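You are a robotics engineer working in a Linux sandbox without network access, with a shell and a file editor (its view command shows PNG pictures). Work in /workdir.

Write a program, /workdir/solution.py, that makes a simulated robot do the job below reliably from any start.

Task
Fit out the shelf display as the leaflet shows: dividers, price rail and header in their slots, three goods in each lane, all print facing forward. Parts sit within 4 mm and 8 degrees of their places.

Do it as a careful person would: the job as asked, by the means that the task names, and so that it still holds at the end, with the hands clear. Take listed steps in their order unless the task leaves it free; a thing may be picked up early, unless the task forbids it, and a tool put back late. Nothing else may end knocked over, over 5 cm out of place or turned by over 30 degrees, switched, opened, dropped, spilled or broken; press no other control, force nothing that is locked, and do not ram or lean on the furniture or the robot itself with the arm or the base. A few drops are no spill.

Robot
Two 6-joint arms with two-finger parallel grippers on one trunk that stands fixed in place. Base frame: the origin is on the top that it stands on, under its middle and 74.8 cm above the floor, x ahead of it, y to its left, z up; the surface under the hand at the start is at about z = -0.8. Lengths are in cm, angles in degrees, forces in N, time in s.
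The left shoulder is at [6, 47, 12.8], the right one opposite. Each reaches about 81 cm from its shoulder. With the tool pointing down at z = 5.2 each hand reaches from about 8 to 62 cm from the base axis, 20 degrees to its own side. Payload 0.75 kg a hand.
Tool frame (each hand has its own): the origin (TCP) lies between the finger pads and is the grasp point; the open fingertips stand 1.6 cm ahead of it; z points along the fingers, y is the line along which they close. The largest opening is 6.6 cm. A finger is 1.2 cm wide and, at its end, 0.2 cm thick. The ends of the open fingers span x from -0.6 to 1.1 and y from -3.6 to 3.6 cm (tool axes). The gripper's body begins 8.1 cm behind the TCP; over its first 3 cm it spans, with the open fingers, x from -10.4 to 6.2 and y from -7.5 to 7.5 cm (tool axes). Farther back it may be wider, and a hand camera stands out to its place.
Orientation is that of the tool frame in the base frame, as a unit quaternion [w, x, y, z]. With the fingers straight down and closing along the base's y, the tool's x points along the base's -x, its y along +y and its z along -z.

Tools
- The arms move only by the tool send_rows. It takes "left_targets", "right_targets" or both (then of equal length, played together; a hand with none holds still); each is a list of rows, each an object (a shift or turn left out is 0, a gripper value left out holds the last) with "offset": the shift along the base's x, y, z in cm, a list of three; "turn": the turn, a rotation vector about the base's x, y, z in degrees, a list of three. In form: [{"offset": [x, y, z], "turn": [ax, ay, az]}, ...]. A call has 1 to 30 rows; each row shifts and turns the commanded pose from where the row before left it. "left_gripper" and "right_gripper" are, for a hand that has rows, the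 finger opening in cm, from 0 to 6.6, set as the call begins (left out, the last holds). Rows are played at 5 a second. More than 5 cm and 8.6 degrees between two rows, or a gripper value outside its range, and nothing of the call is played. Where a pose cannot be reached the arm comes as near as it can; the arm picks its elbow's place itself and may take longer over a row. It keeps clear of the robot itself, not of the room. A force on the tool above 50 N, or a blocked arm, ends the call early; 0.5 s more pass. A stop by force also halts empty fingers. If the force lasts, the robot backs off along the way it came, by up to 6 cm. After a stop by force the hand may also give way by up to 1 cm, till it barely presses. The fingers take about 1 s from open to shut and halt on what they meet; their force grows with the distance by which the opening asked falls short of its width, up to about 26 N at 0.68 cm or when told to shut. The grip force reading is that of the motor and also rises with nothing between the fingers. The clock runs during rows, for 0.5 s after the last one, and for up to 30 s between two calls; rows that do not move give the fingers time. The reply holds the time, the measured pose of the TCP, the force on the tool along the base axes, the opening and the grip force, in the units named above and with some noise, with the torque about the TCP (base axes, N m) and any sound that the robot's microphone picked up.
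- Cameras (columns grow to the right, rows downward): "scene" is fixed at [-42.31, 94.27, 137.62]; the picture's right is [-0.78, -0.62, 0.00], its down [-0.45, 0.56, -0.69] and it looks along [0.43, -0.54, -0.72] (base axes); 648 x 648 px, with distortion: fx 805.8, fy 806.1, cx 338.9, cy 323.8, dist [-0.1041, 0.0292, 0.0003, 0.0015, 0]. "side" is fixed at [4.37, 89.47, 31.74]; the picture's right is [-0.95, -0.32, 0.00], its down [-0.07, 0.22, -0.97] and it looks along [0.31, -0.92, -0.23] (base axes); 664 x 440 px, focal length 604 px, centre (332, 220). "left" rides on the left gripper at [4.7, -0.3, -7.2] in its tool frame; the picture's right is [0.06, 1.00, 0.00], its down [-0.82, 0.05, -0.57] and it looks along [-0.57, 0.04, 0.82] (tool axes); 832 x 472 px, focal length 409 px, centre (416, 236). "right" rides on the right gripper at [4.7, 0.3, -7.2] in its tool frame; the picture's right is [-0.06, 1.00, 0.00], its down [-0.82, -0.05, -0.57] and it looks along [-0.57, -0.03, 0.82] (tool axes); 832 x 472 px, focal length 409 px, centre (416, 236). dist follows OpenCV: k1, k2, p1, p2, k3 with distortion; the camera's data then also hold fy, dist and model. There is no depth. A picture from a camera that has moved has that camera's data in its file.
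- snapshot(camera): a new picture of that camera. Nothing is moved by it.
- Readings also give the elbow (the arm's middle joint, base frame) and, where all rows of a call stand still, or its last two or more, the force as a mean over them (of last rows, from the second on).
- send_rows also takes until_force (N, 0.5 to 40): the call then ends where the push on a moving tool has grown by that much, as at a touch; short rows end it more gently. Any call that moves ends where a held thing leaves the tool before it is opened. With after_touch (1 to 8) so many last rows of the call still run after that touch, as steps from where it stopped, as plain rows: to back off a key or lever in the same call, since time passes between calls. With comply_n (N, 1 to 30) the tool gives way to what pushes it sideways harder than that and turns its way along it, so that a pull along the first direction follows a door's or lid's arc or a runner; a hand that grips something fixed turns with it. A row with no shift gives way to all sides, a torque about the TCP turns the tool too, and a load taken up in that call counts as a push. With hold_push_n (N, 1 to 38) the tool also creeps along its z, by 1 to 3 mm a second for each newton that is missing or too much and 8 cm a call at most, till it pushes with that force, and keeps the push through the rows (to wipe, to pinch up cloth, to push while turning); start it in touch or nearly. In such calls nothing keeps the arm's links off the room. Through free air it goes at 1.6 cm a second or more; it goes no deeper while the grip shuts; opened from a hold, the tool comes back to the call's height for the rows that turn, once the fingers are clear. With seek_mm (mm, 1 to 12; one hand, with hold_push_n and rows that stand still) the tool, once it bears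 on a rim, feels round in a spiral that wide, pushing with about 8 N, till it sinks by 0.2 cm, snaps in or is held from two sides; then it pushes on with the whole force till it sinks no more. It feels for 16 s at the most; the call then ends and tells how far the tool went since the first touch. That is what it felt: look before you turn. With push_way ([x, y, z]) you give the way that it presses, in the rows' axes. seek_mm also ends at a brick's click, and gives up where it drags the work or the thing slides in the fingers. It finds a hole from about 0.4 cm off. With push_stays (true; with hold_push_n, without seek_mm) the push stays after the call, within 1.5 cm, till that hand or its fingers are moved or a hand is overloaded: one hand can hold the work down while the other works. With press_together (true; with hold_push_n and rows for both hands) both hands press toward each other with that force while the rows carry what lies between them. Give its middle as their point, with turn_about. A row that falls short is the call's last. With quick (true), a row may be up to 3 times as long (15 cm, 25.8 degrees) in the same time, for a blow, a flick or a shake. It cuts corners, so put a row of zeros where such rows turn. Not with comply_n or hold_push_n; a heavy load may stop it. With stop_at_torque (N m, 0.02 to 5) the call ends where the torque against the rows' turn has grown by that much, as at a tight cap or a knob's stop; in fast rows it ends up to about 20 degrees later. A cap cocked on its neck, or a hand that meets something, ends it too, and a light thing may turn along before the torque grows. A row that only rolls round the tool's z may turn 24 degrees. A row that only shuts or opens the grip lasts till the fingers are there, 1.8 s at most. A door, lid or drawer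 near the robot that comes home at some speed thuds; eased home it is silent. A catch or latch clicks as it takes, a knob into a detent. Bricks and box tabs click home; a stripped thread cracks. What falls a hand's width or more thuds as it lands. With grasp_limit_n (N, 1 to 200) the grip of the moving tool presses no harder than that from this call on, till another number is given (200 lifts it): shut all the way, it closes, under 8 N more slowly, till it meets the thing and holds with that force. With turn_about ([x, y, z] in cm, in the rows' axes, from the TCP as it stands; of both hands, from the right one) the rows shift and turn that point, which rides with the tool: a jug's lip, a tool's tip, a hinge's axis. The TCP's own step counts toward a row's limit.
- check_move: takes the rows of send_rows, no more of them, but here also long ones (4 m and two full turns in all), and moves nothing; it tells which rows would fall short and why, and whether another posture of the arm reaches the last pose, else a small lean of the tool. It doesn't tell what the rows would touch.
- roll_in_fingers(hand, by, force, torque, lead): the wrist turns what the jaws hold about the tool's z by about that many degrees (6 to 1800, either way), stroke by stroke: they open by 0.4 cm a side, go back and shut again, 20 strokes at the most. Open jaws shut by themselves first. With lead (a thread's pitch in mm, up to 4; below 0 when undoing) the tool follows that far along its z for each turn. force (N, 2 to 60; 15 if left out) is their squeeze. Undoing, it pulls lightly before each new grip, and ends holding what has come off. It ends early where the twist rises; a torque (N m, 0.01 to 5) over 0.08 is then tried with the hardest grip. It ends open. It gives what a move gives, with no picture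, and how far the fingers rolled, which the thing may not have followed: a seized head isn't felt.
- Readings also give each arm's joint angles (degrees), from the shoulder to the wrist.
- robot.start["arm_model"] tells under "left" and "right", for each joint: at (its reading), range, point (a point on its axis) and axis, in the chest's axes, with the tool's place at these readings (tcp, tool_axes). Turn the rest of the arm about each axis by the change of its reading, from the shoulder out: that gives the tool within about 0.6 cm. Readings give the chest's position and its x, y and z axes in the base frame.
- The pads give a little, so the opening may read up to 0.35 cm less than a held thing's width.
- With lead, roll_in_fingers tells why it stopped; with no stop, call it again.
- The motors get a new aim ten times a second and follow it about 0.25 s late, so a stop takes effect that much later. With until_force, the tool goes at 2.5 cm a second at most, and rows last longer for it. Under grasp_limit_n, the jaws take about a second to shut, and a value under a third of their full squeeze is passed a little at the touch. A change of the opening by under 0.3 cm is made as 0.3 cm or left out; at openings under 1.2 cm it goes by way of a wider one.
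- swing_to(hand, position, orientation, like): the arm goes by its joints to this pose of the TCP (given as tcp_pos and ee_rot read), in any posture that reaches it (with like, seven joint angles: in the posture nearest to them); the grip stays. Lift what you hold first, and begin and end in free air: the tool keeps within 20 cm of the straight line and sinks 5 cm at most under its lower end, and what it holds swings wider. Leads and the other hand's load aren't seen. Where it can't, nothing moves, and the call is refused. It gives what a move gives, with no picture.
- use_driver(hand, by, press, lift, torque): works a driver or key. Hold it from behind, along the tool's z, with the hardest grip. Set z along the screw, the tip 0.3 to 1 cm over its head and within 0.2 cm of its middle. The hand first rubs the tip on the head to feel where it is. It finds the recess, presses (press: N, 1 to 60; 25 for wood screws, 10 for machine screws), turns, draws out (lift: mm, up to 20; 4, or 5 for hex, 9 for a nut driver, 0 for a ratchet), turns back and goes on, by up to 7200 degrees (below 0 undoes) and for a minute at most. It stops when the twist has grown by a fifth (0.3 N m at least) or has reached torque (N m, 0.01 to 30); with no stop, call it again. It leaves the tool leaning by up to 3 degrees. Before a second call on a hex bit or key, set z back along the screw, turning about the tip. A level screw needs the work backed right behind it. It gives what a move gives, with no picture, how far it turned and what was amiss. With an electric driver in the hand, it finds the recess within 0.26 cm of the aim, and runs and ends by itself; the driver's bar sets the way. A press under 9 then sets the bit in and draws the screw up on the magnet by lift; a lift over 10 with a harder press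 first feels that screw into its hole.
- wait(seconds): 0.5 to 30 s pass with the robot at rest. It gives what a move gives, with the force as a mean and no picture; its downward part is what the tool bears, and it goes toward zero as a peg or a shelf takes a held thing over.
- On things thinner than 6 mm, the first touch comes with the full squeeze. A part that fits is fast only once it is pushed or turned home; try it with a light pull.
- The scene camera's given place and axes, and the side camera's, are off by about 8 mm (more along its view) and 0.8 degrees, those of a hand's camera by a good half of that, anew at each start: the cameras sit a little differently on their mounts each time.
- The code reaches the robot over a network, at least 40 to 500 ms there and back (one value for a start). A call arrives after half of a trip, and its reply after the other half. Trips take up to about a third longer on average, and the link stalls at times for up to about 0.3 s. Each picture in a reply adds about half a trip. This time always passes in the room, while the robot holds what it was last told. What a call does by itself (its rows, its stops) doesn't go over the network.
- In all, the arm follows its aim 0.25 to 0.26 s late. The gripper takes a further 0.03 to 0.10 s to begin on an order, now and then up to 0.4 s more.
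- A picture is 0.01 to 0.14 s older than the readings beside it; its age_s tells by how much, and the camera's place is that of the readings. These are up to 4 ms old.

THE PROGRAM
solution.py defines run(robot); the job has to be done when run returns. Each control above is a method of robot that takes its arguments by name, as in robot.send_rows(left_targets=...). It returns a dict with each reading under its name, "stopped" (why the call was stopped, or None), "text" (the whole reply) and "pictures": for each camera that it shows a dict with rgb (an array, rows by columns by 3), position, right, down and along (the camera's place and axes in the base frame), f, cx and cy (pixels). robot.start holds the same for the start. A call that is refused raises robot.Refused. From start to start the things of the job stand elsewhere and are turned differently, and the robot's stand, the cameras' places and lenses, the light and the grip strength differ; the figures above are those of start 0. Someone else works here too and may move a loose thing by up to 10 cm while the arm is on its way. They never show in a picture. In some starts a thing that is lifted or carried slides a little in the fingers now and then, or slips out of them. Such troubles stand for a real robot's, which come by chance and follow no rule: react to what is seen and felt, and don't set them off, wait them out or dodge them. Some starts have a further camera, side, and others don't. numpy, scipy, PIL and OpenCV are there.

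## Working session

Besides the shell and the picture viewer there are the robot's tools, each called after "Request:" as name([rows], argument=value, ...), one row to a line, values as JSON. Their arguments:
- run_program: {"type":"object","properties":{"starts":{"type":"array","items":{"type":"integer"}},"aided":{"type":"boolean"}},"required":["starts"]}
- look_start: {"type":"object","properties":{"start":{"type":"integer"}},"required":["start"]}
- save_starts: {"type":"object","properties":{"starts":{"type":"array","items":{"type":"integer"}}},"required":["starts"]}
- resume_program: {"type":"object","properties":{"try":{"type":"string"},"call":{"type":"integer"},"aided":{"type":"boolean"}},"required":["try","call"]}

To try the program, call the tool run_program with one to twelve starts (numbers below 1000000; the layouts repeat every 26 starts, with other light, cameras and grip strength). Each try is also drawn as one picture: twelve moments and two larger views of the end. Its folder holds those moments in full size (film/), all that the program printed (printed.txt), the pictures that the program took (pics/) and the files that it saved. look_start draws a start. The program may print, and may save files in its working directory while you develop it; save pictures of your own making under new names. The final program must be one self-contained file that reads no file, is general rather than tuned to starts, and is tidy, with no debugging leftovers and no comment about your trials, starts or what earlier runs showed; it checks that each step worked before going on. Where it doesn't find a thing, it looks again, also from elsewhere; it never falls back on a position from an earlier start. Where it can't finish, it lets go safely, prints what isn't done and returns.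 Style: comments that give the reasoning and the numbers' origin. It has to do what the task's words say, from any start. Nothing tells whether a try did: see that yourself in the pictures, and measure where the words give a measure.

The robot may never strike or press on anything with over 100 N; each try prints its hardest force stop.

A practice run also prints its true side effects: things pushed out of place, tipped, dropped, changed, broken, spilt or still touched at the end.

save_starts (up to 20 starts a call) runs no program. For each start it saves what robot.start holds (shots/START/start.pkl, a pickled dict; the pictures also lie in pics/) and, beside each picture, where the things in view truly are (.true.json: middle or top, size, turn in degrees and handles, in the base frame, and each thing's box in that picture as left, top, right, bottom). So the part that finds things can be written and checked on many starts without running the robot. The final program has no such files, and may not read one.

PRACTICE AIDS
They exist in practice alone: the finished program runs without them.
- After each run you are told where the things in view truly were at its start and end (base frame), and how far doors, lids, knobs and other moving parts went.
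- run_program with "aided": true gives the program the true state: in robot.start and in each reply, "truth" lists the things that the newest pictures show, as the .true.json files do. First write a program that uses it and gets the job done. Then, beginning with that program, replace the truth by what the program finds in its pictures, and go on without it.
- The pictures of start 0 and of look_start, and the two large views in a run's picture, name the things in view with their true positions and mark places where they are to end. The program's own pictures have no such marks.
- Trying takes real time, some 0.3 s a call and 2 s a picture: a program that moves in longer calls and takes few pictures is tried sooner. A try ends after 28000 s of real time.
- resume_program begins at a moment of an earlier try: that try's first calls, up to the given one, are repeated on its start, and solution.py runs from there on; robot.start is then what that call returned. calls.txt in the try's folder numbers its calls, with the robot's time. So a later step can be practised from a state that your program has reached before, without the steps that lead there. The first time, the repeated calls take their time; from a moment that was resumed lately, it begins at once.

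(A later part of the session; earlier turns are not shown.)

```bash
cd /workdir/dev; cp -r src src_v032; cat src/b_solid.py src/c_arm.py src/d_view.py
```

```text
# ---------------------------------------------------------------------------
# Room for moving and seeing: whatever stands still is a set of rounded blocks,
# whatever moves is a set of balls.
# ---------------------------------------------------------------------------

FAR = 3.0  # clearances beyond this are not told apart


class Solid:
    """A block with the given half sizes whose upright edges are rounded by `radius`."""

    def __init__(self, pose, half, radius=0.0):
        self.pose, self.centre, self.axes = pose, origin(pose), pose[:3, :3]
        self.half, self.radius = np.asarray(half, float), radius
        self.extent = np.abs(self.axes) @ self.half

    @classmethod
    def spanning(cls, pose, xs, ys, zs, radius=0.0):
        low, high = np.array([xs, ys, zs], float).T
        return cls(pose @ shift(*(low + high) / 2), (high - low) / 2, radius)

    def moved(self, pose):
        return Solid(pose @ self.pose, self.half, self.radius)

    def grown(self, margin):
        return Solid(self.pose, self.half + margin, self.radius)

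    def balls(self):
        """Overlapping balls, as rows of x, y, z and radius, that about fill the block."""
        thick = self.half.min()
        inner = self.half - thick
        counts = np.round(2 * inner / max(1.3 * thick, 2.0)).astype(int) + 1
        centres = np.stack(grid(*(np.linspace(-a, a, n) * (n > 1) for a, n in zip(inner, counts))), -1)
        return np.c_[place(self.pose, centres), np.full(len(centres), 1.15 * thick + 0.25)]

    def distance(self, points):
        over = np.abs((points - self.centre) @ self.axes) - self.half
        a, b, high = over[..., 0] + self.radius, over[..., 1] + self.radius, over[..., 2]
        flat = np.hypot(np.maximum(a, 0), np.maximum(b, 0)) + np.minimum(np.maximum(a, b), 0) - self.radius
        return np.hypot(np.maximum(flat, 0), np.maximum(high, 0)) + np.minimum(np.maximum(flat, high), 0)

    def hides(self, eye, points):
        """Whether the lines of sight from `eye` to `points` pass through the block."""
        start = (eye - self.centre) @ self.axes
        way = (points - eye) @ self.axes + 1e-9
        first, second = (-self.half - start) / way, (self.half - start) / way
        enter, leave = np.minimum(first, second).max(-1), np.maximum(first, second).min(-1)
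        enter, leave = np.maximum(enter, 0), np.minimum(leave, 1)
        hidden = enter < leave
        if self.radius:
            middle = eye + (points - eye) * ((enter + leave) / 2)[..., None]
            hidden &= self.distance(middle) < 0.1
        return hidden


def room_among(solids, centres, radii):
    """The least gap between the solids and each of the sets of balls in `centres`."""
    points = centres.reshape(-1, 3)
    radius = np.broadcast_to(radii, centres.shape[:-1]).ravel()
    columns, reach = points.T.copy(), radius + FAR
    gaps = np.full(len(points), FAR)
    for solid in solids:
        near = np.flatnonzero(np.abs(columns[Y] - solid.centre[Y]) < solid.extent[Y] + reach)
        for axis in (Z, X):
            near = near[np.abs(columns[axis, near] - solid.centre[axis]) < solid.extent[axis] + reach[near]]
        if len(near):
            gaps[near] = np.minimum(gaps[near], solid.distance(points[near]) - radius[near])
    return gaps.reshape(centres.shape[:-1]).min(-1)


def in_sight(solids, eye, points):
    free = np.ones(np.broadcast_shapes(eye.shape, points.shape)[:-1], bool)
    ends = np.vstack([eye.reshape(-1, 3), points])
    low, high = ends.min(0), ends.max(0)
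    for solid in solids:
        if (solid.centre + solid.extent > low).all() and (solid.centre - solid.extent < high).all():
            free &= ~solid.hides(eye, points)
    return free


# ---------------------------------------------------------------------------
# The arms: their shape, their limits, and how to get soft joints with friction
# to where they are wanted.
# ---------------------------------------------------------------------------

WIDEST = 6.6
PAD = np.array([0.35, 0, 0.7])  # the middle of the pads in tool axes, between the TCP and the fingertips
# Inside the joints' ranges, and away from the stretched elbow and the straight wrist.
JOINT_LOW = np.array([-172, -100, 26, -172, 12, -172])
JOINT_HIGH = np.array([172, 66, 172, 172, 123, 172])

# Blocks around the arm, measured in pictures from the other hand: link, x, y and z range.
ARM_BLOCKS = [(0, (-2, 2), (-2, 2), (8, 30)),                  # upper arm
              (0, (1.5, 8), (-5, 5), (28, 32)),                # elbow
              (1, (-3, 3), (-3, 3), (2, 32)),                  # forearm
              (2, (-3.2, 3.2), (-3.2, 3.2), (-22, -13)),       # wrist
              (2, (-11.7, 1.7), (-2.4, 2.4), (-13.7, -9.3)),   # motor and bracket
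              (2, (-2.8, 2.6), (-7.5, 7.5), (-10, -7.5)),      # the fingers' runner
              (2, (2.5, 7), (-1.5, 1.5), (-9.8, -6.8))]        # camera
# Cross sections of a finger: z, its x range, and its y range counted from the pad.
FINGER_SECTIONS = np.array([(1.58, -0.15, 1.1, 0.0, 0.2), (-3.7, -2.2, 2.6, 0.3, 2.6), (-7.0, -2.3, 2.7, 0.3, 2.7)])


def finger_points():
    """Points along the long edges of the finger on the +y side."""
    sections = np.vstack([np.linspace(*FINGER_SECTIONS[:2], 8), np.linspace(*FINGER_SECTIONS[1:], 3)[1:]])
    return np.array([(x, y, z) for z, back, front, inner, outer in sections
                     for x, y in ((back, inner), (back, outer), ((back + front) / 2, outer), (front, outer), (front, inner))])


LINK_SOLIDS = [[Solid.spanning(np.eye(4), *ranges) for on, *ranges in ARM_BLOCKS if on == link] for link in range(3)]
LINK_BALLS = [np.vstack([solid.balls() for solid in solids]) for solids in LINK_SOLIDS]
SHOULDER = Solid.spanning(np.eye(4), (-3.5, 3.5), (-5.5, 5.5), (-4, 30), 2.0)
FINGER_POINTS = finger_points()


def hand_balls(tool, gap, load=None):
    """Centres and radii of the balls around the hand, and around a load whose balls are given in tool axes."""
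    body = LINK_BALLS[2] if load is None else np.vstack([LINK_BALLS[2], load])
    finger = FINGER_POINTS + np.multiply.outer(gap, [[0, 0.5, 0]])
    centres = np.concatenate([place(tool, part) for part in (body[:, :3], finger, finger * [1, -1, 1])], -2)
    return centres, np.pad(body[:, 3], (0, 2 * len(FINGER_POINTS)))


def hand_solids(tool, gap):
    solids = [solid.moved(tool) for solid in LINK_SOLIDS[2]]
    sections = np.vstack([np.linspace(*FINGER_SECTIONS[:2], 4), FINGER_SECTIONS[2]])
    for side, (thin, (z, back, front, _, outer)) in itertools.product((1, -1), zip(sections, sections[1:])):
        solids.append(Solid.spanning(tool, (back, front), sorted((side * gap / 2, side * (gap / 2 + outer))), (z, thin[0])))
    return solids


def joint_room(joints):
    """How many degrees the joints keep from their limits; below zero where they can't be had."""
    # With the hand rolled far round, its bracket meets the forearm before the wrist's own limit.
    bracket = JOINT_HIGH[4] - 0.6 * (np.abs(joints[..., 5]) - 125) - joints[..., 4]
    # Right over the shoulder, the wrist's place no longer tells the robot which way the arm is to face.
    outward = np.sin(np.radians(joints[..., 1] + 11)) + np.sin(np.radians(joints[..., 1] + joints[..., 2]))
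    room = np.min([np.minimum(joints - JOINT_LOW, JOINT_HIGH - joints).min(-1), bracket, 60 * (outward - 0.25)], 0)
    return np.nan_to_num(room, nan=-90.0)


def eased(length, top_speed):
    """Shares of the way at which the rows end, with a gentle start and stop."""
    steps = np.arange(int(length / top_speed) + 3) + 1.0
    steps = np.minimum(np.minimum(steps, steps[::-1]), 3)
    return np.cumsum(steps) / steps.sum()


class Setback(Exception):
    """A step did not go as meant; the job looks again and goes on from what it finds."""


class Lag:
    """How far each joint's aim has to lead it: by its friction, plus a part that weight takes up.

    Both are tracked by a Kalman filter, from where the joints come to rest after each move.
    """

    def __init__(self):
        # Friction as it shows in the joints' readings when a move is reversed.
        self.usual = np.array([0.3, 0.62, 0.4, 0.2, 0.12, 0.3])
        self.values = np.array([self.usual, [0, 0, -0.5, 0, 0, 0]]).T
        self.jitter = np.array([0.06, 0.08, 0.13, 0.2, 0.25, 0.25])
        self.doubt = np.array([np.diag([0.3 * friction, 0.5]) ** 2 for friction in self.values[:, 0]])

    def lead(self, push, path):
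        # At the shoulder, sag and friction both grow with the moment of the outstretched arm.
        moment = np.sin(np.radians([path[:, 1] + 11, path[:, 1] + path[:, 2]])).T @ [0.92, 0.6]
        lead = self.values[:, 0] * push + self.values[:, 1]
        lead[:, 1] += 0.7 * (np.abs(moment) - 1) * self.values[1, 0] * push[:, 1] - 1.1 * moment
        return lead

    def unsettle(self, degrees):
        self.doubt += np.diag([0.3 * degrees, degrees]) ** 2 * np.array([0.1, 1, 0.3, 0.1, 0.1, 0.1])[:, None, None]

    def learn(self, push, short_by, elbow):
        # The robot meets its aim to a millimetre, which takes more degrees the straighter the elbow is.
        jitter = self.jitter / np.sin(np.radians(elbow - 11) / 2) ** np.array([0, 1, 1, 0, 0.5, 0])
        terms = np.c_[push, np.ones(6)] * (np.abs(push[:, None]) > 0.9)
        spread = np.einsum("jab,jb->ja", self.doubt, terms)
        gain = spread / ((terms * spread).sum(1) + jitter**2)[:, None]
        self.values += gain * np.clip(short_by, -1, 1)[:, None]
        self.values[:, 0] = np.clip(self.values[:, 0], 0.4 * self.usual, 1.7 * self.usual)
        self.doubt -= gain[:, :, None] * spread[:, None]


class Link:
    """The robot together with its newest readings, which hold for both arms."""

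    def __init__(self, robot):
        self.robot, self.reading = robot, robot.start

    def call(self, name, **arguments):
        try:
            self.reading = getattr(self.robot, name)(**arguments)
        except self.robot.Refused as refusal:
            raise Setback(f"the robot refused {name}: {refusal}") from refusal


class Arm:
    def __init__(self, link, side):
        self.link, self.side = link, side
        self.shoulder = np.array([6, 47 if side == "left" else -47, 12.8])
        start = link.robot.start
        self.lens = Lens(start["pictures"][side])
        self.aim = shift(*self.read("tcp_pos"))  # the robot's commanded pose, in its own terms
        self.aim[:3, :3] = Rotation.from_matrix(np.transpose(start["arm_model"][side]["tool_axes"])).as_matrix()
        self.aim_known = False
        self.given_mount = inverse(self.aim) @ picture_pose(start["pictures"][side])
        self.drawn = np.array([shift(*self.shoulder), shift(), shift(ELBOW_STEP, 0, UPPER_ARM), shift(z=FOREARM),
                               shift(), shift(), self.given_mount])
        self.assume(np.zeros((7, 6)))
        self.lag = Lag()
        self.load = self.hold = self.grip_used = None  # what it holds, that thing's pose in the tool's frame, and how
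        self.tipped = 0.0  # by how many degrees at most the load has leaned since it was taken

    def read(self, name):
        return self.link.reading[f"{self.side}_{name}"]

    @property
    def read_tool(self):
        pose = shift(*self.read("tcp_pos"))
        pose[:3, :3] = Rotation.from_quat(np.roll(self.read("ee_rot"), -1)).as_matrix()
        return pose

    @property
    def joints(self):
        # The tool's pose is given to more digits than the joint angles are.
        return drawn_joints(self.shoulder, self.read_tool)

    @property
    def tool(self):
        return self.tool_at(self.joints)

    @property
    def gap(self):
        return self.read("finger_gap")

    @property
    def pressed(self):
        """Whether the force reading is beyond what the joints' friction alone shows in free air."""
        force = self.read("force")
        return force[Z] > 6 or norm(force[:2]) > 12

    @property
    def load_balls(self):
        return None if self.load is None else self.load.balls(self.hold)

    def grips(self, width):
        """Whether the shut fingers have something this wide between them; the pads give by 1 to 3 mm."""
        return self.gap > 0.1 and abs(self.gap + 0.15 - width) < 0.55

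    def assume(self, flaws):
        """Take the seats of the six joints and the camera to be off by these shifts and turns."""
        self.flaws = flaws
        *self.seats, self.mount = self.drawn @ [motion(flaw) for flaw in flaws]

    def tool_at(self, joints):
        return link_poses(self.seats, joints)[2]

    def joints_for(self, tool, passes=2):
        """The joint readings at which the tool truly has this pose."""
        drawn = drawn_joints(self.shoulder, tool)
        joints = drawn - self.flaws[range(6), JOINT_AXES]
        for _ in range(passes):
            joints += wrap(drawn - drawn_joints(self.shoulder, self.tool_at(joints)))
        return joints

    def rooms(self, joints, solids, gap, load=None):
        """The least gaps that upper arm, forearm and hand keep from the solids, and the hand from its own shoulder."""
        *links, tool = link_poses(self.seats, joints)
        upper, fore = (room_among(solids, place(link, balls[:, :3]), balls[:, 3]) for link, balls in zip(links, LINK_BALLS))
        centres, radii = hand_balls(tool, gap, load)
        # The upper arm strays a third as far from its path as the hand does, so its room counts threefold.
        return np.stack([3 * upper, fore, room_among(solids, centres, radii),
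                         room_among([SHOULDER], place(inverse(links[0]), centres), radii)], -1)

    def room(self, joints, solids, gap, load=None):
        return self.rooms(joints, solids, gap, load).min(-1)

    def solids(self, joints=None, gap=None):
        *links, tool = link_poses(self.seats, self.joints if joints is None else joints)
        return ([solid.moved(link) for link, solids in zip(links, LINK_SOLIDS) for solid in solids]
                + hand_solids(tool, self.gap if gap is None else gap))

    def reset_aim(self):
        """Rows count from the commanded pose, which no reading gives; an absolute move makes it known."""
        aim = shift(z=0.5) @ self.read_tool
        orientation = np.roll(Rotation.from_matrix(aim[:3, :3]).as_quat(), 1)
        self.link.call("swing_to", hand=self.side, position=origin(aim).tolist(),
                       orientation=orientation.tolist(), like=self.read("joint angles"))
        self.aim, self.aim_known = aim, True

    def send(self, aims, gap=None, **options):
        """Play rows that take the robot's commanded pose through `aims`."""
        # Out of a press, the commanded pose may have more than a row's length to come back.
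        aims = [*blend(self.aim, aims[0], np.linspace(0, 1, int(stride(self.aim, aims[0]) / 4.5) + 2)[1:]), *aims[1:]]
        rows = [{"offset": (origin(after) - origin(before)).tolist(), "turn": rotation_between(before, after).tolist()}
                for before, after in zip([self.aim, *aims], aims)]
        if gap is not None:
            options[f"{self.side}_gripper"] = float(np.clip(gap, 0, WIDEST))
        for first in range(0, len(rows), 30):
            self.link.call("send_rows", **{f"{self.side}_targets": rows[first:first + 30]}, **options)
            self.aim = aims[:first + 30][-1]
            if self.load is not None:
                self.load.pose = self.tool @ self.hold
            # After a stop, or rows that fell short, the robot counts on from about where the tool is.
            if self.link.reading["stopped"] or "as far as the arm can" in self.link.reading["text"]:
                self.aim, self.aim_known = self.read_tool, False
                raise Setback(f"the {self.side} arm stopped: {self.link.reading['stopped'] or 'out of reach'}")

    def play(self, path, free=True):
        """Take the joints through `path`, a row each; `free` says that nothing will be touched."""
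        if joint_room(path).min() < min(joint_room(self.joints), 0) - 2:
            raise Setback(f"the {self.side} arm cannot reach that far")
        start = self.joints
        steps = np.diff(np.vstack([start, path]), axis=0)
        # A joint with next to nothing to do is left in the middle of its friction band.
        push = np.clip(steps * len(path) / self.lag.jitter, -1, 1)
        aims = link_poses(self.drawn, path + self.lag.lead(push, path))[2]
        if self.load is not None:
            self.tipped = max(self.tipped, lean(self.tool_at(path) @ self.hold).max())
        self.send([*aims, aims[-1], aims[-1]])  # two still rows let it come to rest before it is read
        self.lag.unsettle(0.02 + 0.01 * norm(steps.sum(0)[1:5]))
        if free and not self.pressed:
            stuck = np.abs(self.joints - start) < 0.02  # such a joint lacks more than its short way tells
            self.lag.learn(push[-1], path[-1] - self.joints + 0.12 * stuck * push[-1], path[-1, 2])

    def sweep(self, joints, speed):
        """Go straight in joint space, `speed` cm a row at most."""
        if not self.aim_known:
            with suppress(Setback):
                self.reset_aim()
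        start = self.joints
        tools = self.tool_at(np.linspace(start, joints, 9))
        length = 8 * stride(tools[:-1], tools[1:]).max()
        self.play(start + eased(length, speed)[:, None] * (joints - start))

    def glide(self, tool, speed=1.0, free=True):
        """Take the tool along a straight line."""
        self.play(self.joints_for(blend(self.tool, tool, eased(stride(self.tool, tool), speed))), free)

    def settle(self, tool, point=(0, 0, 0), within=0.1):
        """Glide to `tool`, and mend what is left until `point`, which rides with it, is in place."""
        lag, misses = copy.deepcopy(self.lag), []
        while len(misses) < 6:
            misses.append((place(self.tool, [point]) - place(tool, [point])) * [1, 1, 0.6])
            if (norm(misses[-1]) < within * (0.9 + 0.1 * len(misses))
                    and norm(rotation_between(self.tool, tool)) < 0.7 + 3 * within):
                return
            # In free air mending moves end within 2 mm or so, now on this side and now on that.
            lasting = min(norm(np.mean(misses[-3:], 0)), norm(misses[-1])) if len(misses) > 3 else 0
            if lasting > 0.6 or self.pressed and (lasting > 0.25 or len(misses) > 1 and norm(misses[-1]) > 0.6):
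                self.lag = lag
                raise Setback(f"something holds the {self.side} hand up")
            self.glide(tool)

    def grip(self, gap, **options):
        self.send([self.aim], gap, **options)
        self.lag.unsettle(0.2)  # a load may have come or gone


# ---------------------------------------------------------------------------
# Pictures. All measuring is done with the two hand cameras.
# ---------------------------------------------------------------------------

# Corners of a finger's outline as its own camera sees it, in tool axes with y counted from
# the pad: outer knee, outer tip, the two ends of the pad's front edge, inner knee.
# They were triangulated from pictures at several openings.
FINGER_OUTLINE = np.array([[1.914, 2.497, -3.7], [0.851, 0.166, 1.6], [1.08, 0.0, 1.58],
                           [-0.131, -0.011, 1.561], [-2.007, 0.508, -3.7]])

# Tints as hue, its spread and the least saturation. They hold once the colour cast is taken
# out, for which the grey fingers serve; the table then stays under a saturation of 0.25.
BLUE, GREEN, ORANGE, YELLOW, RED = (208, 28, 0.36), (132, 36, 0.3), (22, 14, 0.42), (49, 11, 0.42), (0, 24, 0.36)
WHITE = ()


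class Lens:
    """A hand camera's pinhole model, and the part of its picture that the fingers leave free."""

    def __init__(self, picture):
        self.focal = np.array([picture["f"], picture.get("fy", picture["f"])])
        # The given centre counts from a pixel's corner, array indices from its middle.
        self.centre = np.array([picture["cx"], picture["cy"]]) - 0.5
        self.size = np.array(picture["rgb"].shape[1::-1])
        self.matrix = np.array([[self.focal[0], 0, self.centre[0]], [0, self.focal[1], self.centre[1]], [0, 0, 1]])
        self.balance = np.ones(3, np.float32)

    def project(self, camera, points):
        local = (points - origin(camera)[..., None, :]) @ camera[..., :3, :3]
        return local[..., :2] / np.maximum(local[..., 2:], 0.05) * self.focal + self.centre

    def rays(self, pixels):
        return unit(np.c_[(pixels - self.centre) / self.focal, np.ones(len(pixels))])

    def free_area(self, mount, gap):
        free = np.zeros(self.size[::-1], np.uint8)
        free[3:-3, 3:-3] = 1
        blade = np.vstack([FINGER_OUTLINE, [[-2.3, 0.5, -5], [-2, 2.7, -5]]])
        knee = np.array(list(itertools.product([-2.3, 2.6], [0.3, 2.7], [-4, -6])))
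        for side, part in itertools.product((1, -1), (blade, knee)):
            corners = self.project(mount, (part + [0, gap / 2, 0]) * [1, side, 1])
            hull = cv2.convexHull(corners.round().astype(np.int32))
            cv2.fillConvexPoly(free, hull, 0)
            cv2.polylines(free, [hull], True, 0, 11)
        return free.astype(bool)

    def within(self, area, pixels):
        column, row = np.moveaxis(np.clip(pixels + 0.5, 0, self.size - 1).astype(int), -1, 0)
        return area[row, column]


class View:
    """One picture of a hand camera; `in_front` are the solids of the other arm at that moment."""

    def __init__(self, arm, picture, gap, in_front):
        self.arm, self.lens, self.gap, self.in_front = arm, arm.lens, gap, in_front
        self.rgb = np.ascontiguousarray(picture["rgb"])
        if "dist" in picture:
            self.rgb = cv2.undistort(self.rgb, self.lens.matrix, np.asarray(picture["dist"], float))
        self.joints = drawn_joints(arm.shoulder, picture_pose(picture) @ inverse(arm.given_mount))
        self.reckon_pose()

    def reckon_pose(self):
        self.pose = self.arm.tool_at(self.joints) @ self.arm.mount

    @cached_property
    def area(self):
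        return self.lens.free_area(self.arm.mount, self.gap)

    def project(self, points):
        return self.lens.project(self.pose, points)

    def sees(self, points, solids=()):
        seen = self.lens.within(self.area, self.project(points))
        seen[seen] = in_sight([*solids, *self.in_front], origin(self.pose), points[seen])
        return seen

    def colours(self, pixels):
        flat = pixels.reshape(-1, 2)
        # cv2.remap wants a 2-D map with fewer than 2^15 columns.
        padded = np.resize(flat, (len(flat) // 1024 + 1, 1024, 2)).astype(np.float32)
        found = cv2.remap(self.rgb, padded, None, cv2.INTER_LINEAR, borderMode=cv2.BORDER_REPLICATE)
        return found.reshape(-1, 3)[:len(flat)].reshape(*pixels.shape[:-1], 3) * self.lens.balance

    def finger_colour(self):
        x, side, z = grid([0.2, 0.5, 0.8], [-1, 1], [0.8, 1.0, 1.2])
        return self.colours(self.lens.project(self.arm.mount, np.c_[x, side * self.gap / 2, z])).mean(0)

    def tinted(self, tint):
        """For each pixel of the picture at half size, how much it has the tint."""
        small = cv2.resize(self.rgb, None, fx=0.5, fy=0.5, interpolation=cv2.INTER_AREA)
        like = likeness(small * self.lens.balance, tint)
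        if tint == WHITE:  # of a white panel only the lit top stands out, as a narrow bright line
            light = small.min(2)
            like *= np.clip((light / (cv2.morphologyEx(light, cv2.MORPH_OPEN, np.ones((8, 8))) + 1.0) - 1.08) / 0.17, 0, 1)
        return like

    def cross_sections(self, camera, points, tangents, steps):
        """Colours at these steps, in pixels, across the projected edges; also the edges' pixels and normals.

        Seen in the picture, an edge's inner side is on the right of its tangent; it comes first.
        """
        pixels = self.lens.project(camera, points)
        along = unit(self.lens.project(camera, points + 0.01 * tangents) - pixels)
        normals = np.stack([along[:, 1], -along[:, 0]], -1)
        lines = pixels[:, None] + steps[:, None] * normals[:, None]
        strips = lines + np.array([-1, 0, 1])[:, None, None, None] * along[:, None]
        return self.colours(strips).mean(0), pixels, normals


def picture_pose(picture):
    pose = shift(*picture["position"])
    axes = np.array([picture["right"], picture["down"], picture["along"]]).T
    pose[:3, :3] = Rotation.from_matrix(axes).as_matrix()
    return pose


def along_edge(start, end, count, inset=0.1):
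    """Points along an edge, clear of its corners, each with the edge's direction."""
    start, end = np.asarray(start, float), np.asarray(end, float)
    share = np.linspace(inset, 1 - inset, count)[:, None]
    return np.hstack([start + share * (end - start), np.tile(unit(end - start), (count, 1))])


def slope(profiles):
    """The change a pixel along profiles that are sampled every half pixel."""
    return 2 * ndimage.gaussian_filter1d(profiles, 1.3, axis=1, order=1, mode="nearest")


def likeness(rgb, tint):
    hue, saturation, value = np.moveaxis(cv2.cvtColor(rgb.astype(np.float32), cv2.COLOR_RGB2HSV), -1, 0)
    if tint == WHITE:
        return np.clip((0.36 - saturation) / 0.16, 0, 1)
    middle, spread, least = tint
    shares = (saturation - least) / 0.14 + 0.5, (spread - np.abs(wrap(hue - middle))) / 6 + 0.5, value / 15 - 1
    return np.clip(shares, 0, 1).prod(0)
```

```bash
cd /workdir/dev; cat src/e_calib.py src/g_scene.py src/h_move.py
```

```text
# ---------------------------------------------------------------------------
# Calibration. The joint readings are off by degrees and the cameras' mounts by
# millimetres, while a slot leaves half a millimetre of play. The slots of the
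# display's base make a target from which all of these errors are found, together
# with the base's own place and size.
# ---------------------------------------------------------------------------

# The display's frame lies in the middle of the base's top, x to the back, y to the left.
# Sizes are those of the kit at scale 1, measured from rectified pictures; the whole kit
# is larger or smaller by one common factor, which the calibration finds.
LANE = 6.6
DIVIDER_LINES = (-1.5 * LANE, -0.5 * LANE, 0.5 * LANE, 1.5 * LANE)
RAIL_LINE, HEADER_LINE, BACK_BAR_HEIGHT = -8.096, 8.5, 2.0
BASE_HALF, BASE_THICKNESS = (9.4, 12.2), 1.6
# Each slot: its middle and its half sizes in x and y.
SLOTS = np.array([(x, y, 0, 1.048, 0.192) for y in DIVIDER_LINES for x in (-5, 5)]
                 + [(RAIL_LINE, y, 0, 0.204, 1.059) for y in (-LANE, LANE)]
                 + [(HEADER_LINE, y, BACK_BAR_HEIGHT, 0.177, 1.044) for y in (-LANE, LANE)])

# How far the seats of an arm's joints and camera are likely to be off, in cm and degrees.
FLAW_SIZES = np.repeat([(0.25, 0.45), *[(0.06, 0.15)] * 5, (0.5, 0.5)], 3, axis=1)
FLAW_SIZES[range(6), JOINT_AXES] = 1.2, 0.7, 0.7, 4, 3, 4


def slot_edges():
    rows = []
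    for x, y, z, a, b in SLOTS:
        corners = [(x + a, y + b, z), (x + a, y - b, z), (x - a, y - b, z), (x - a, y + b, z)]
        for start, end in zip(corners, corners[1:] + corners[:1]):
            is_long = norm(np.subtract(end, start)) > 1
            rows.append(along_edge(start, end, 6) if is_long else along_edge(start, end, 2, 0.45))
    return np.hsplit(np.vstack(rows), 2)


def finger_edges(gap):
    rows = []
    for first, count, inset in ((0, 8, 0.15), (2, 5, 0.25), (3, 8, 0.1)):
        start, end = FINGER_OUTLINE[first:first + 2] + [0, gap / 2, 0]
        rows += [along_edge(end, start, count, inset), along_edge(start * [1, -1, 1], end * [1, -1, 1], count, inset)]
    return np.hsplit(np.vstack(rows), 2)


class Edges:
    """Model points together with where, within `reach` pixels, a view shows a step from dark to light."""

    def __init__(self, view, camera, points, tangents, reach):
        steps = np.arange(-reach - 2.5, reach + 2.6, 0.5)
        profiles, pixels, normals = view.cross_sections(camera, points, tangents, steps)
        rise = slope(profiles.mean(-1))
        best = (rise * (1 - 0.4 * (steps / reach) ** 2))[:, 5:-5].argmax(1) + 5  # of two like edges, the nearer one
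        before, peak, after = (rise[np.arange(len(best)), best + k] for k in (-1, 0, 1))
        between = 0.5 * (before - after) / np.minimum(before + after - 2 * peak, -1e-9)
        found = (peak > 4) & (np.abs(between) < 1)  # grain alone gives up to 4 grey levels a pixel
        pixels += (steps[best] + 0.5 * between)[:, None] * normals
        self.view, self.sought = view, len(points)
        self.points, self.pixels, self.normals = points[found], pixels[found], normals[found]

    def misfit(self, camera):
        """Distances in pixels, with `camera` given in the frame of the model points."""
        return ((self.view.lens.project(camera, self.points) - self.pixels) * self.normals).sum(1)


def fit_camera(view, camera, points, tangents, reaches, usable, spread):
    """Move `camera` until the model's dark shapes lie on those in the picture."""
    for reach in reaches:
        seen = view.lens.within(usable, view.lens.project(camera, points))
        edges = Edges(view, camera, points[seen], tangents[seen], reach)
        fit = least_squares(lambda six: np.r_[edges.misfit(camera @ motion(six)), six / spread],
                            np.zeros(6), loss="soft_l1", f_scale=reach / 6)
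        camera = camera @ motion(fit.x)
    return camera, edges


def slot_blobs(view):
    """Dark marks of a slot's size: their pixels, their places on the table, and which run along x."""
    grey = cv2.GaussianBlur(view.rgb.astype(np.float32).mean(2), (0, 0), 0.8)
    ground = cv2.morphologyEx(grey, cv2.MORPH_CLOSE, np.ones((15, 15)))
    dark = (grey < 0.75 * ground) & view.lens.free_area(view.arm.mount, view.gap)
    labels, _ = ndimage.label(dark, np.ones((3, 3)))
    camera, blobs = view.pose, []
    for number, box in enumerate(ndimage.find_objects(labels), 1):
        pixels = np.argwhere(labels[box] == number)[:, ::-1] + [box[1].start, box[0].start]
        if not 15 < len(pixels) < 900:
            continue
        rays = view.lens.rays(pixels) @ camera[:3, :3].T
        spots = (origin(camera) - rays * (origin(camera)[Z] - 1.0) / rays[:, 2:])[:, :2]
        spread, axes = np.linalg.eigh(np.cov(spots.T))
        width, length = np.sqrt(12 * np.abs(spread))
        if 1.4 < length < 3.2 and 0.15 < width < 0.8:
            blobs.append((pixels.mean(0), complex(*spots.mean(0)), abs(axes[0, 1]) > 0.707))
    return [np.array(column) for column in zip(*blobs)]


def sight_base(view):
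    """The camera's pose in the display's frame at scale 1 and the slots' edges, or None."""
    blobs = slot_blobs(view)
    if not blobs:
        return None
    pixels, spots, lengthwise = blobs
    model = SLOTS[:10, 0] + 1j * SLOTS[:10, 1]
    alike = lengthwise[:, None] == (SLOTS[:10, 3] > 1)
    best, best_gaps = 5.5, None
    for (i, k), (j, m) in itertools.combinations(np.argwhere(alike), 2):
        if i == j or k == m:
            continue
        factor = (spots[i] - spots[j]) / (model[k] - model[m])
        if 0.75 < abs(factor) < 1.3 and abs(np.angle(factor)) < 0.7:
            gaps = np.abs(spots[:, None] - spots[i] - factor * (model - model[k])) + 9 * ~alike
            score = np.maximum(0, 1 - (gaps.min(0) / 1.2) ** 2).sum()
            if score > best:
                best, best_gaps = score, gaps
    if best_gaps is None:
        return None
    matched = np.flatnonzero(best_gaps.min(0) < 1.2)
    # Six divider slots alone would fit as well one lane over.
    if len(matched) < 7:
        return None
    _, rotation, offset = cv2.solvePnP(SLOTS[matched, :3], pixels[best_gaps.argmin(0)[matched]],
                                       view.lens.matrix, None)
    camera = inverse(motion(np.r_[offset.ravel(), np.degrees(rotation.ravel())]))
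    usable = view.lens.free_area(view.arm.mount, view.gap)
    camera, edges = fit_camera(view, camera, *slot_edges(), (4, 2.5, 2), usable, 10.0)
    if len(edges.points) < 70 or np.median(np.abs(edges.misfit(camera))) > 0.45:
        return None
    return camera, edges


def sight_fingers(views):
    """The camera's pose in the tool's frame and its fingers' edges, or None.

    In the mean of several pictures everything but the fingers is blurred away.
    """
    view = copy.copy(views[0])
    view.rgb = np.mean([each.rgb for each in views], 0).astype(np.uint8)
    usable = np.zeros(view.rgb.shape[:2], bool)
    usable[8:-8, 8:-8] = True
    mount, edges = fit_camera(view, view.arm.given_mount, *finger_edges(view.gap), (60, 40, 25, 12, 5, 2.5), usable,
                              np.array([1, 1, 1, 0.1, 0.1, 0.1]))
    return (mount, edges) if len(edges.points) > 0.8 * edges.sought and np.quantile(np.abs(edges.misfit(mount)), 0.8) < 1 else None


def condensed(camera, edges):
    """A sighting as joints, camera pose, and 6 x 7 weights that give the edges' misfit for a step from that pose."""
    misfit = edges.misfit(camera)
    slopes = np.array([edges.misfit(camera @ motion(step)) - misfit for step in 1e-3 * np.eye(6)]).T / 1e-3
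    # Edges are good to half a pixel; stray ones count for little.
    weights = np.c_[slopes, misfit] / (0.5 + 2 * misfit**2)[:, None]
    return edges.view.joints, camera, np.linalg.qr(weights, mode="r")[:6]


def sighting_misfit(seen, weights, expected):
    return (np.einsum("...ab,...b->...a", weights[..., :6], difference(seen, expected)) + weights[..., 6]).ravel()


class Calibration:
    def __init__(self, arms):
        self.views, self.slots = {arm: [] for arm in arms}, {arm: [] for arm in arms}
        self.fingers = {}
        self.base = None  # x, y, z, heading and scale of the display

    def add(self, view):
        self.views[view.arm].append(view)
        sighting = sight_base(view)
        if sighting is not None:
            self.slots[view.arm].append(condensed(*sighting))
            if self.base is None:
                pose = view.pose @ inverse(sighting[0])
                self.base = np.r_[origin(pose), heading(pose), 1.0]

    def misfit(self, values):
        """Take the base and the arms to be as `values` says, and tell how badly that fits."""
        self.base = values[:5]
        parts = [[(values[4] - 1) / 0.08], values[5:]]
        for arm, flaws in zip(self.slots, values[5:].reshape(-1, 7, 6)):
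            arm.assume(flaws * FLAW_SIZES)
            if self.slots[arm]:
                joints, seen, weights = map(np.array, zip(*self.slots[arm]))
                cameras = inverse(shift(*values[:3]) @ turn(Z, values[3])) @ arm.tool_at(joints) @ arm.mount
                cameras[:, :3, 3] /= values[4]
                parts.append(sighting_misfit(seen, weights, cameras))
            if arm in self.fingers:
                parts.append(sighting_misfit(*self.fingers[arm][1:], arm.mount))
        return np.concatenate(parts)

    def solve(self):
        """Bring the arms' models up to date; gives the display's pose and scale."""
        for arm, views in self.views.items():
            if views and (sighting := sight_fingers(views)):
                self.fingers[arm] = condensed(*sighting)
        values = np.r_[self.base, np.ravel([arm.flaws / FLAW_SIZES for arm in self.slots])]
        for loss in ("linear", "cauchy"):  # the second pass discounts a sighting that disagrees with the rest
            values = least_squares(self.misfit, values, x_scale="jac", loss=loss, f_scale=4, ftol=1e-4, max_nfev=60).x
        self.misfit(values)
        for view in itertools.chain(*self.views.values()):
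            view.reckon_pose()
        for arm in self.fingers:
            grey = np.median([unit(view.finger_colour()) for view in self.views[arm]], 0)
            arm.lens.balance *= grey.mean() / grey
        return shift(*self.base[:3]) @ turn(Z, self.base[3]), self.base[4]


# ---------------------------------------------------------------------------
# What is known of the room. The bench's frame is the display's, let down onto the table.
# ---------------------------------------------------------------------------

# Where to search, as x and y ranges on the bench: goods stand to the right and in front, racks to the left.
GOODS_ZONE, RACK_ZONE, TABLE = ((-37, 34), (-56, 17)), ((-14, 20), (17, 43)), ((-40, 36), (-59, 60))
LEAFLET_LEAN = 28.0


class Scene:
    def __init__(self, arms):
        self.arms, self.things, self.lost = arms, [], []
        self.display, self.scale = shift(34, -3, 1.2), 1.0  # only where to look first: between the arms
        base = np.eye(4)
        self.robot = [Solid.spanning(base, (-5.5, 5.5), (-5.5, 5.5), (0, 12), 5.0),
                      Solid.spanning(base, (-30, 3), (-6, 6), (12, 90), 2.0)]
        for arm in arms:
            foot = shift(*arm.shoulder[:2])
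            self.robot += [Solid.spanning(foot, (-20, 9.5), (-9.5, 9.5), (0, 10), 9.0),
                           Solid.spanning(foot, (-21, 10.5), (-10.5, 10.5), (-1, 1.2))]
        # Until the display is found, the arms stay above and inside of anything the bench may hold.
        self.bounds = [Solid.spanning(base, (27, 70), (-40, 45), (-5, 21.5)),
                       Solid.spanning(base, (-10, 70), (-38, 38), (-5, 15.5)),
                       Solid.spanning(base, (51, 90), (-45, 30), (-5, 29)),
                       Solid.spanning(base, (62, 90), (-90, 90), (-5, 90)),
                       Solid.spanning(base, (-40, 20), (-70, -53), (31, 90))]
        self.unexplored, self.fittings, self.goods_layer = [], [], []

    @property
    def bench(self):
        return self.display @ shift(z=-BASE_THICKNESS * self.scale)

    def furnish(self):
        """Lay out the room around the display; the base is screwed to the middle of the table."""
        display, bench, scale = self.display, self.bench, self.scale
        deep, wide = np.multiply(BASE_HALF, scale)
        self.bounds = [Solid.spanning(bench, *TABLE, (-5, 0)),
                       Solid.spanning(bench, (36, 60), (-90, 90), (0, 90)),        # back wall
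                       Solid.spanning(bench, (-60, 60), (-90, -59), (0, 90)),      # right wall
                       Solid.spanning(bench, (-90, -18), (-70, -52), (31, 90)),    # the sign on it
                       Solid.spanning(bench, (-20, 60), (60, 99), (0, 40))]        # someone else's work, to the left
        self.goods_layer = [Solid.spanning(bench, *GOODS_ZONE, (0, BOTTLE.height * scale))]
        self.unexplored = [*self.goods_layer,
                           Solid.spanning(bench, (-16, 16), (15, 42), (0, 8)),
                           Solid.spanning(bench, (9, 15), (16, 42), (0, 21 * scale)),
                           Solid.spanning(bench @ shift(11.5) @ turn(Y, LEAFLET_LEAN), (0, 12), (-31, 28), (0, 33))]
        # A hair lower than they are, so that they don't hide the foot of what stands on them.
        self.fittings = [Solid.spanning(display, (-deep, deep), (-wide, wide), (-2, -0.1)),
                         Solid.spanning(display, *np.multiply([(7.8, 9.4), (-9, 9), (0, BACK_BAR_HEIGHT - 0.1)], scale))]

    def other(self, arm):
        return self.arms[1 - self.arms.index(arm)]

    def holder(self, thing):
        return next((arm for arm in self.arms if arm.load is thing), None)

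    def lose(self, thing):
        """Note that the thing has to be searched for. If it has fallen, it may have struck others around.

        The dividers are left out: they sit deep between the goods, and at worst lean as far as their slots allow.
        """
        self.things.remove(thing)
        self.lost.append(thing)
        for other in self.things:
            other.suspect |= other.kind is not DIVIDER and norm((origin(other.pose) - origin(thing.pose))[:2]) < 12

    def parts(self, *left_out):
        return [solid for thing in self.things if thing not in left_out for solid in thing.solids()]

    def screens(self, *left_out):
        """What can be in the way of a look, the arms apart."""
        return self.robot + self.fittings + self.parts(*left_out)

    def obstacles(self, *left_out):
        return self.bounds + self.unexplored + self.screens(*left_out)

    def around(self, arm):
        """All that the arm has to keep clear of."""
        return self.obstacles(arm.load) + self.other(arm).solids()


# ---------------------------------------------------------------------------
# Getting about: routes that keep clear of everything, and places to look from.
# ---------------------------------------------------------------------------

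MARGIN = 1.6  # a moving arm strays about a centimetre from its path
SWAY = np.array([0.8, 0.8, 0.6, 0.5, 0.5, 0.45])  # about how many cm the hand moves for a degree of each joint
PARKED = {"left": np.array([-10, 5, 65, 0, 100, 0.0]), "right": np.array([15, 7, 65, 0, 100, 0.0])}  # high, to the side


def travel(first, second):
    return norm((second - first) * SWAY, axis=-1)


class Mover:
    def __init__(self, scene):
        self.scene, self.random = scene, np.random.default_rng(0)

    def waypoints(self, arm, ends, count):
        """Postures between and above the two ends."""
        tools = arm.tool_at(ends)
        share = self.random.uniform(-0.1, 1.1, (count, 1)).clip(0, 1)
        stray = self.random.normal(size=(count, 6)) * self.random.uniform(0, 1, (count, 1))
        rise = self.random.uniform(0, 24, count)
        poses = turn(Z, 70 * stray[:, 3]) @ tools[(share[:, 0] > self.random.uniform(size=count)).astype(int)]
        poses[:, :3, 3] = origin(tools[0]) + share * (origin(tools[1]) - origin(tools[0])) + stray[:, :3] * [10, 10, 0]
        raised = shift(z=np.array([3, 6, 10, 14, 18]))[:, None] @ tools
        backed = tools @ shift(z=-np.array([4, 8, 13]))[:, None]
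        nearby = shift(*self.random.normal(0, 6, (3, count // 3, 2))) @ tools
        poses = np.concatenate([*raised, *backed, *nearby, shift(z=rise) @ poses])
        mixed = ends[0] + share * (ends[1] - ends[0]) + 20 * stray - np.outer(rise, [0, 1, 0, 0, 0, 0])
        return np.vstack([arm.joints_for(poses), mixed[::2]])

    def route(self, arm, goal, solids):
        """Postures that lead to `goal`, or None: A* over random waypoints, each leg checked when it comes up."""
        ends = np.array([arm.joints, goal])
        load = arm.load_balls
        tight = arm.rooms(ends, solids, arm.gap, load)
        upward = arm.tool_at(ends)[:, 2, :3]

        def allowed(joints, tipping, closer):
            # Near an end that is itself in a tight spot, less than the margin has to do.
            gone = np.sqrt(np.cumsum(((joints[:, None] - ends) * SWAY)**2, -1))[..., [1, 2, 5, 5]]
            needed = np.minimum(MARGIN, (tight - closer * np.array([3, 1, 1, 1]) + gone * [0.02, 0.04, 0.07, 0.07]).min(1))
            fine = (arm.rooms(joints, solids, arm.gap, load) > needed).all(-1)
            if load is not None:  # tipping a load more than need be would twist it in the fingers
                tipped = norm(arm.tool_at(joints)[:, None, 2, :3] - upward, axis=-1).sum(1)
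                fine &= tipped < norm(upward[0] - upward[1]) + tipping
            return fine

        for count, *leeway in ((0, 0.5, 0.2), (80, 0.5, 0.2), (200, 0.6, 0.2), (120, 1.5, 0.2), (300, 4, 0.5)):
            nodes = self.waypoints(arm, ends, count)
            nodes = nodes[joint_room(nodes) > 2]
            nodes = np.vstack([ends, nodes[allowed(nodes, *leeway)]]) if len(nodes) else ends
            lengths = travel(nodes[:, None], nodes)
            queue, reached = [(0.0, 0.0, 0, 0)], {}
            for _ in range(60 + 5 * count):
                while queue and queue[0][2] in reached:
                    heapq.heappop(queue)
                if not queue:
                    break
                _, cost, node, before = heapq.heappop(queue)
                if not allowed(np.linspace(nodes[before], nodes[node], int(lengths[before, node] / 1.5) + 2), *leeway).all():
                    continue
                reached[node] = [*reached.get(before, []), nodes[node]]
                if node == 1:
                    return reached[node][1:]
                for other in set(range(len(nodes))) - set(reached):
                    further = cost + lengths[node, other] + 4
                    heapq.heappush(queue, (further + 1.3 * lengths[other, 1] + 4 * (other != 1), further, other, node))
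        return None

    def go(self, arm, goal):
        """Take the arm to a posture, over the goods if it can: one of them may have been moved unseen."""
        scene, other = self.scene, self.scene.other(arm)

        def hindrances():
            # The robot stops an arm short of itself by its own reckoning; after a stop, give it a wider berth.
            berth = 0 if arm.aim_known else self.random.uniform(0, 3)
            return scene.around(arm) + [solid.grown(berth) for solid in scene.robot + other.solids() if berth]

        above = arm.room(np.array([arm.joints, goal]), scene.goods_layer, arm.gap, arm.load_balls).min() > 0.8
        route = self.route(arm, goal, hindrances() + scene.goods_layer * int(above))
        if route is None and other.load is None and travel(goal, PARKED[arm.side]) > 0:
            self.park(other)
        route = route or self.route(arm, goal, scene.around(arm))
        if route is None:
            raise Setback(f"the {arm.side} arm finds no free way")
        for joints in route:
            arm.sweep(joints, 3.0 if arm.load is None else 2.2)

    def park(self, arm):
        if travel(arm.joints, PARKED[arm.side]) > 3:
            self.go(arm, PARKED[arm.side])

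    def make_room(self, arm, tools):
        """Send the other arm away if it is near where this one is going to work."""
        other = self.scene.other(arm)
        if other.load is None and arm.room(arm.joints_for(tools), other.solids(), WIDEST, arm.load_balls).min() < FAR:
            self.park(other)

    def viewpoint(self, arm, points, distance, elevation=(35, 85), azimuth=(0, 360), earlier=(), subject=None,
                  keep_off=(), haste=1.0):
        """The posture from which the camera best sees `points`, or None.

        The ranges say from where to look; directions other than those of the `earlier`
        views are preferred, and so is a short way there, the more the greater the `haste`.
        """
        count, centre = 4000, points.mean(0)
        spread = [self.random.uniform(*limits, count)
                  for limits in (azimuth, elevation, distance, (0, 360), (-20, 0), (-12, 12))]
        cameras = (shift(*centre) @ turn(Z, spread[0]) @ turn(Y, -90 - spread[1]) @ shift(z=-spread[2])
                   @ turn(Z, spread[3]) @ turn(X, spread[4]) @ turn(Y, spread[5]))
        joints = arm.joints_for(cameras @ inverse(arm.mount), passes=0)
        usable = np.flatnonzero(joint_room(joints) > 3)[:600]
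        cameras, joints = cameras[usable], joints[usable]
        area = cv2.erode(arm.lens.free_area(arm.mount, arm.gap).astype(np.uint8), np.ones((31, 31))) > 0
        seen = arm.lens.within(area, arm.lens.project(cameras, points))
        seen &= in_sight(self.scene.screens(subject) + self.scene.other(arm).solids(), origin(cameras)[:, None], points)
        fresh = np.full(len(joints), 0.9)
        for view in earlier:
            fresh = np.minimum(fresh, norm(unit(origin(cameras) - centre) - unit(origin(view.pose) - centre), axis=-1))
        score = 2 * seen.mean(1) + fresh - haste * travel(arm.joints, joints) / 250
        if subject is not None and subject.kind in PANELS:  # edge-on, a sheet shows neither its ends nor its tabs
            score += 1.5 * np.minimum(np.abs(unit(origin(cameras) - centre) @ subject.pose[:3, X]), 0.45)
        order = [k for k in np.argsort(-score) if seen[k].mean() > 0.25]
        solids = [*self.scene.around(arm), *self.scene.goods_layer, *keep_off]
        for first in range(0, len(order), 40):
            some = joints[order[first:first + 40]]
            free = arm.room(some, solids, arm.gap) > MARGIN + 0.6
            if free.any():
                return some[free.argmax()]
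        return None

    def snap(self, arm):
        picture = arm.link.robot.snapshot(camera=arm.side)["pictures"][arm.side]
        return View(arm, picture, arm.gap, self.scene.other(arm).solids())

    def look(self, arm, points, distance, **wishes):
        """Go where the points can be seen and take a picture; a list of that one view, or of none."""
        if arm.gap < WIDEST - 0.4:
            arm.grip(WIDEST)
        for _ in range(2):
            joints = self.viewpoint(arm, points, distance, **wishes)
            if joints is not None:
                with suppress(Setback):
                    self.go(arm, joints)
                    return [self.snap(arm)]
        return []
```

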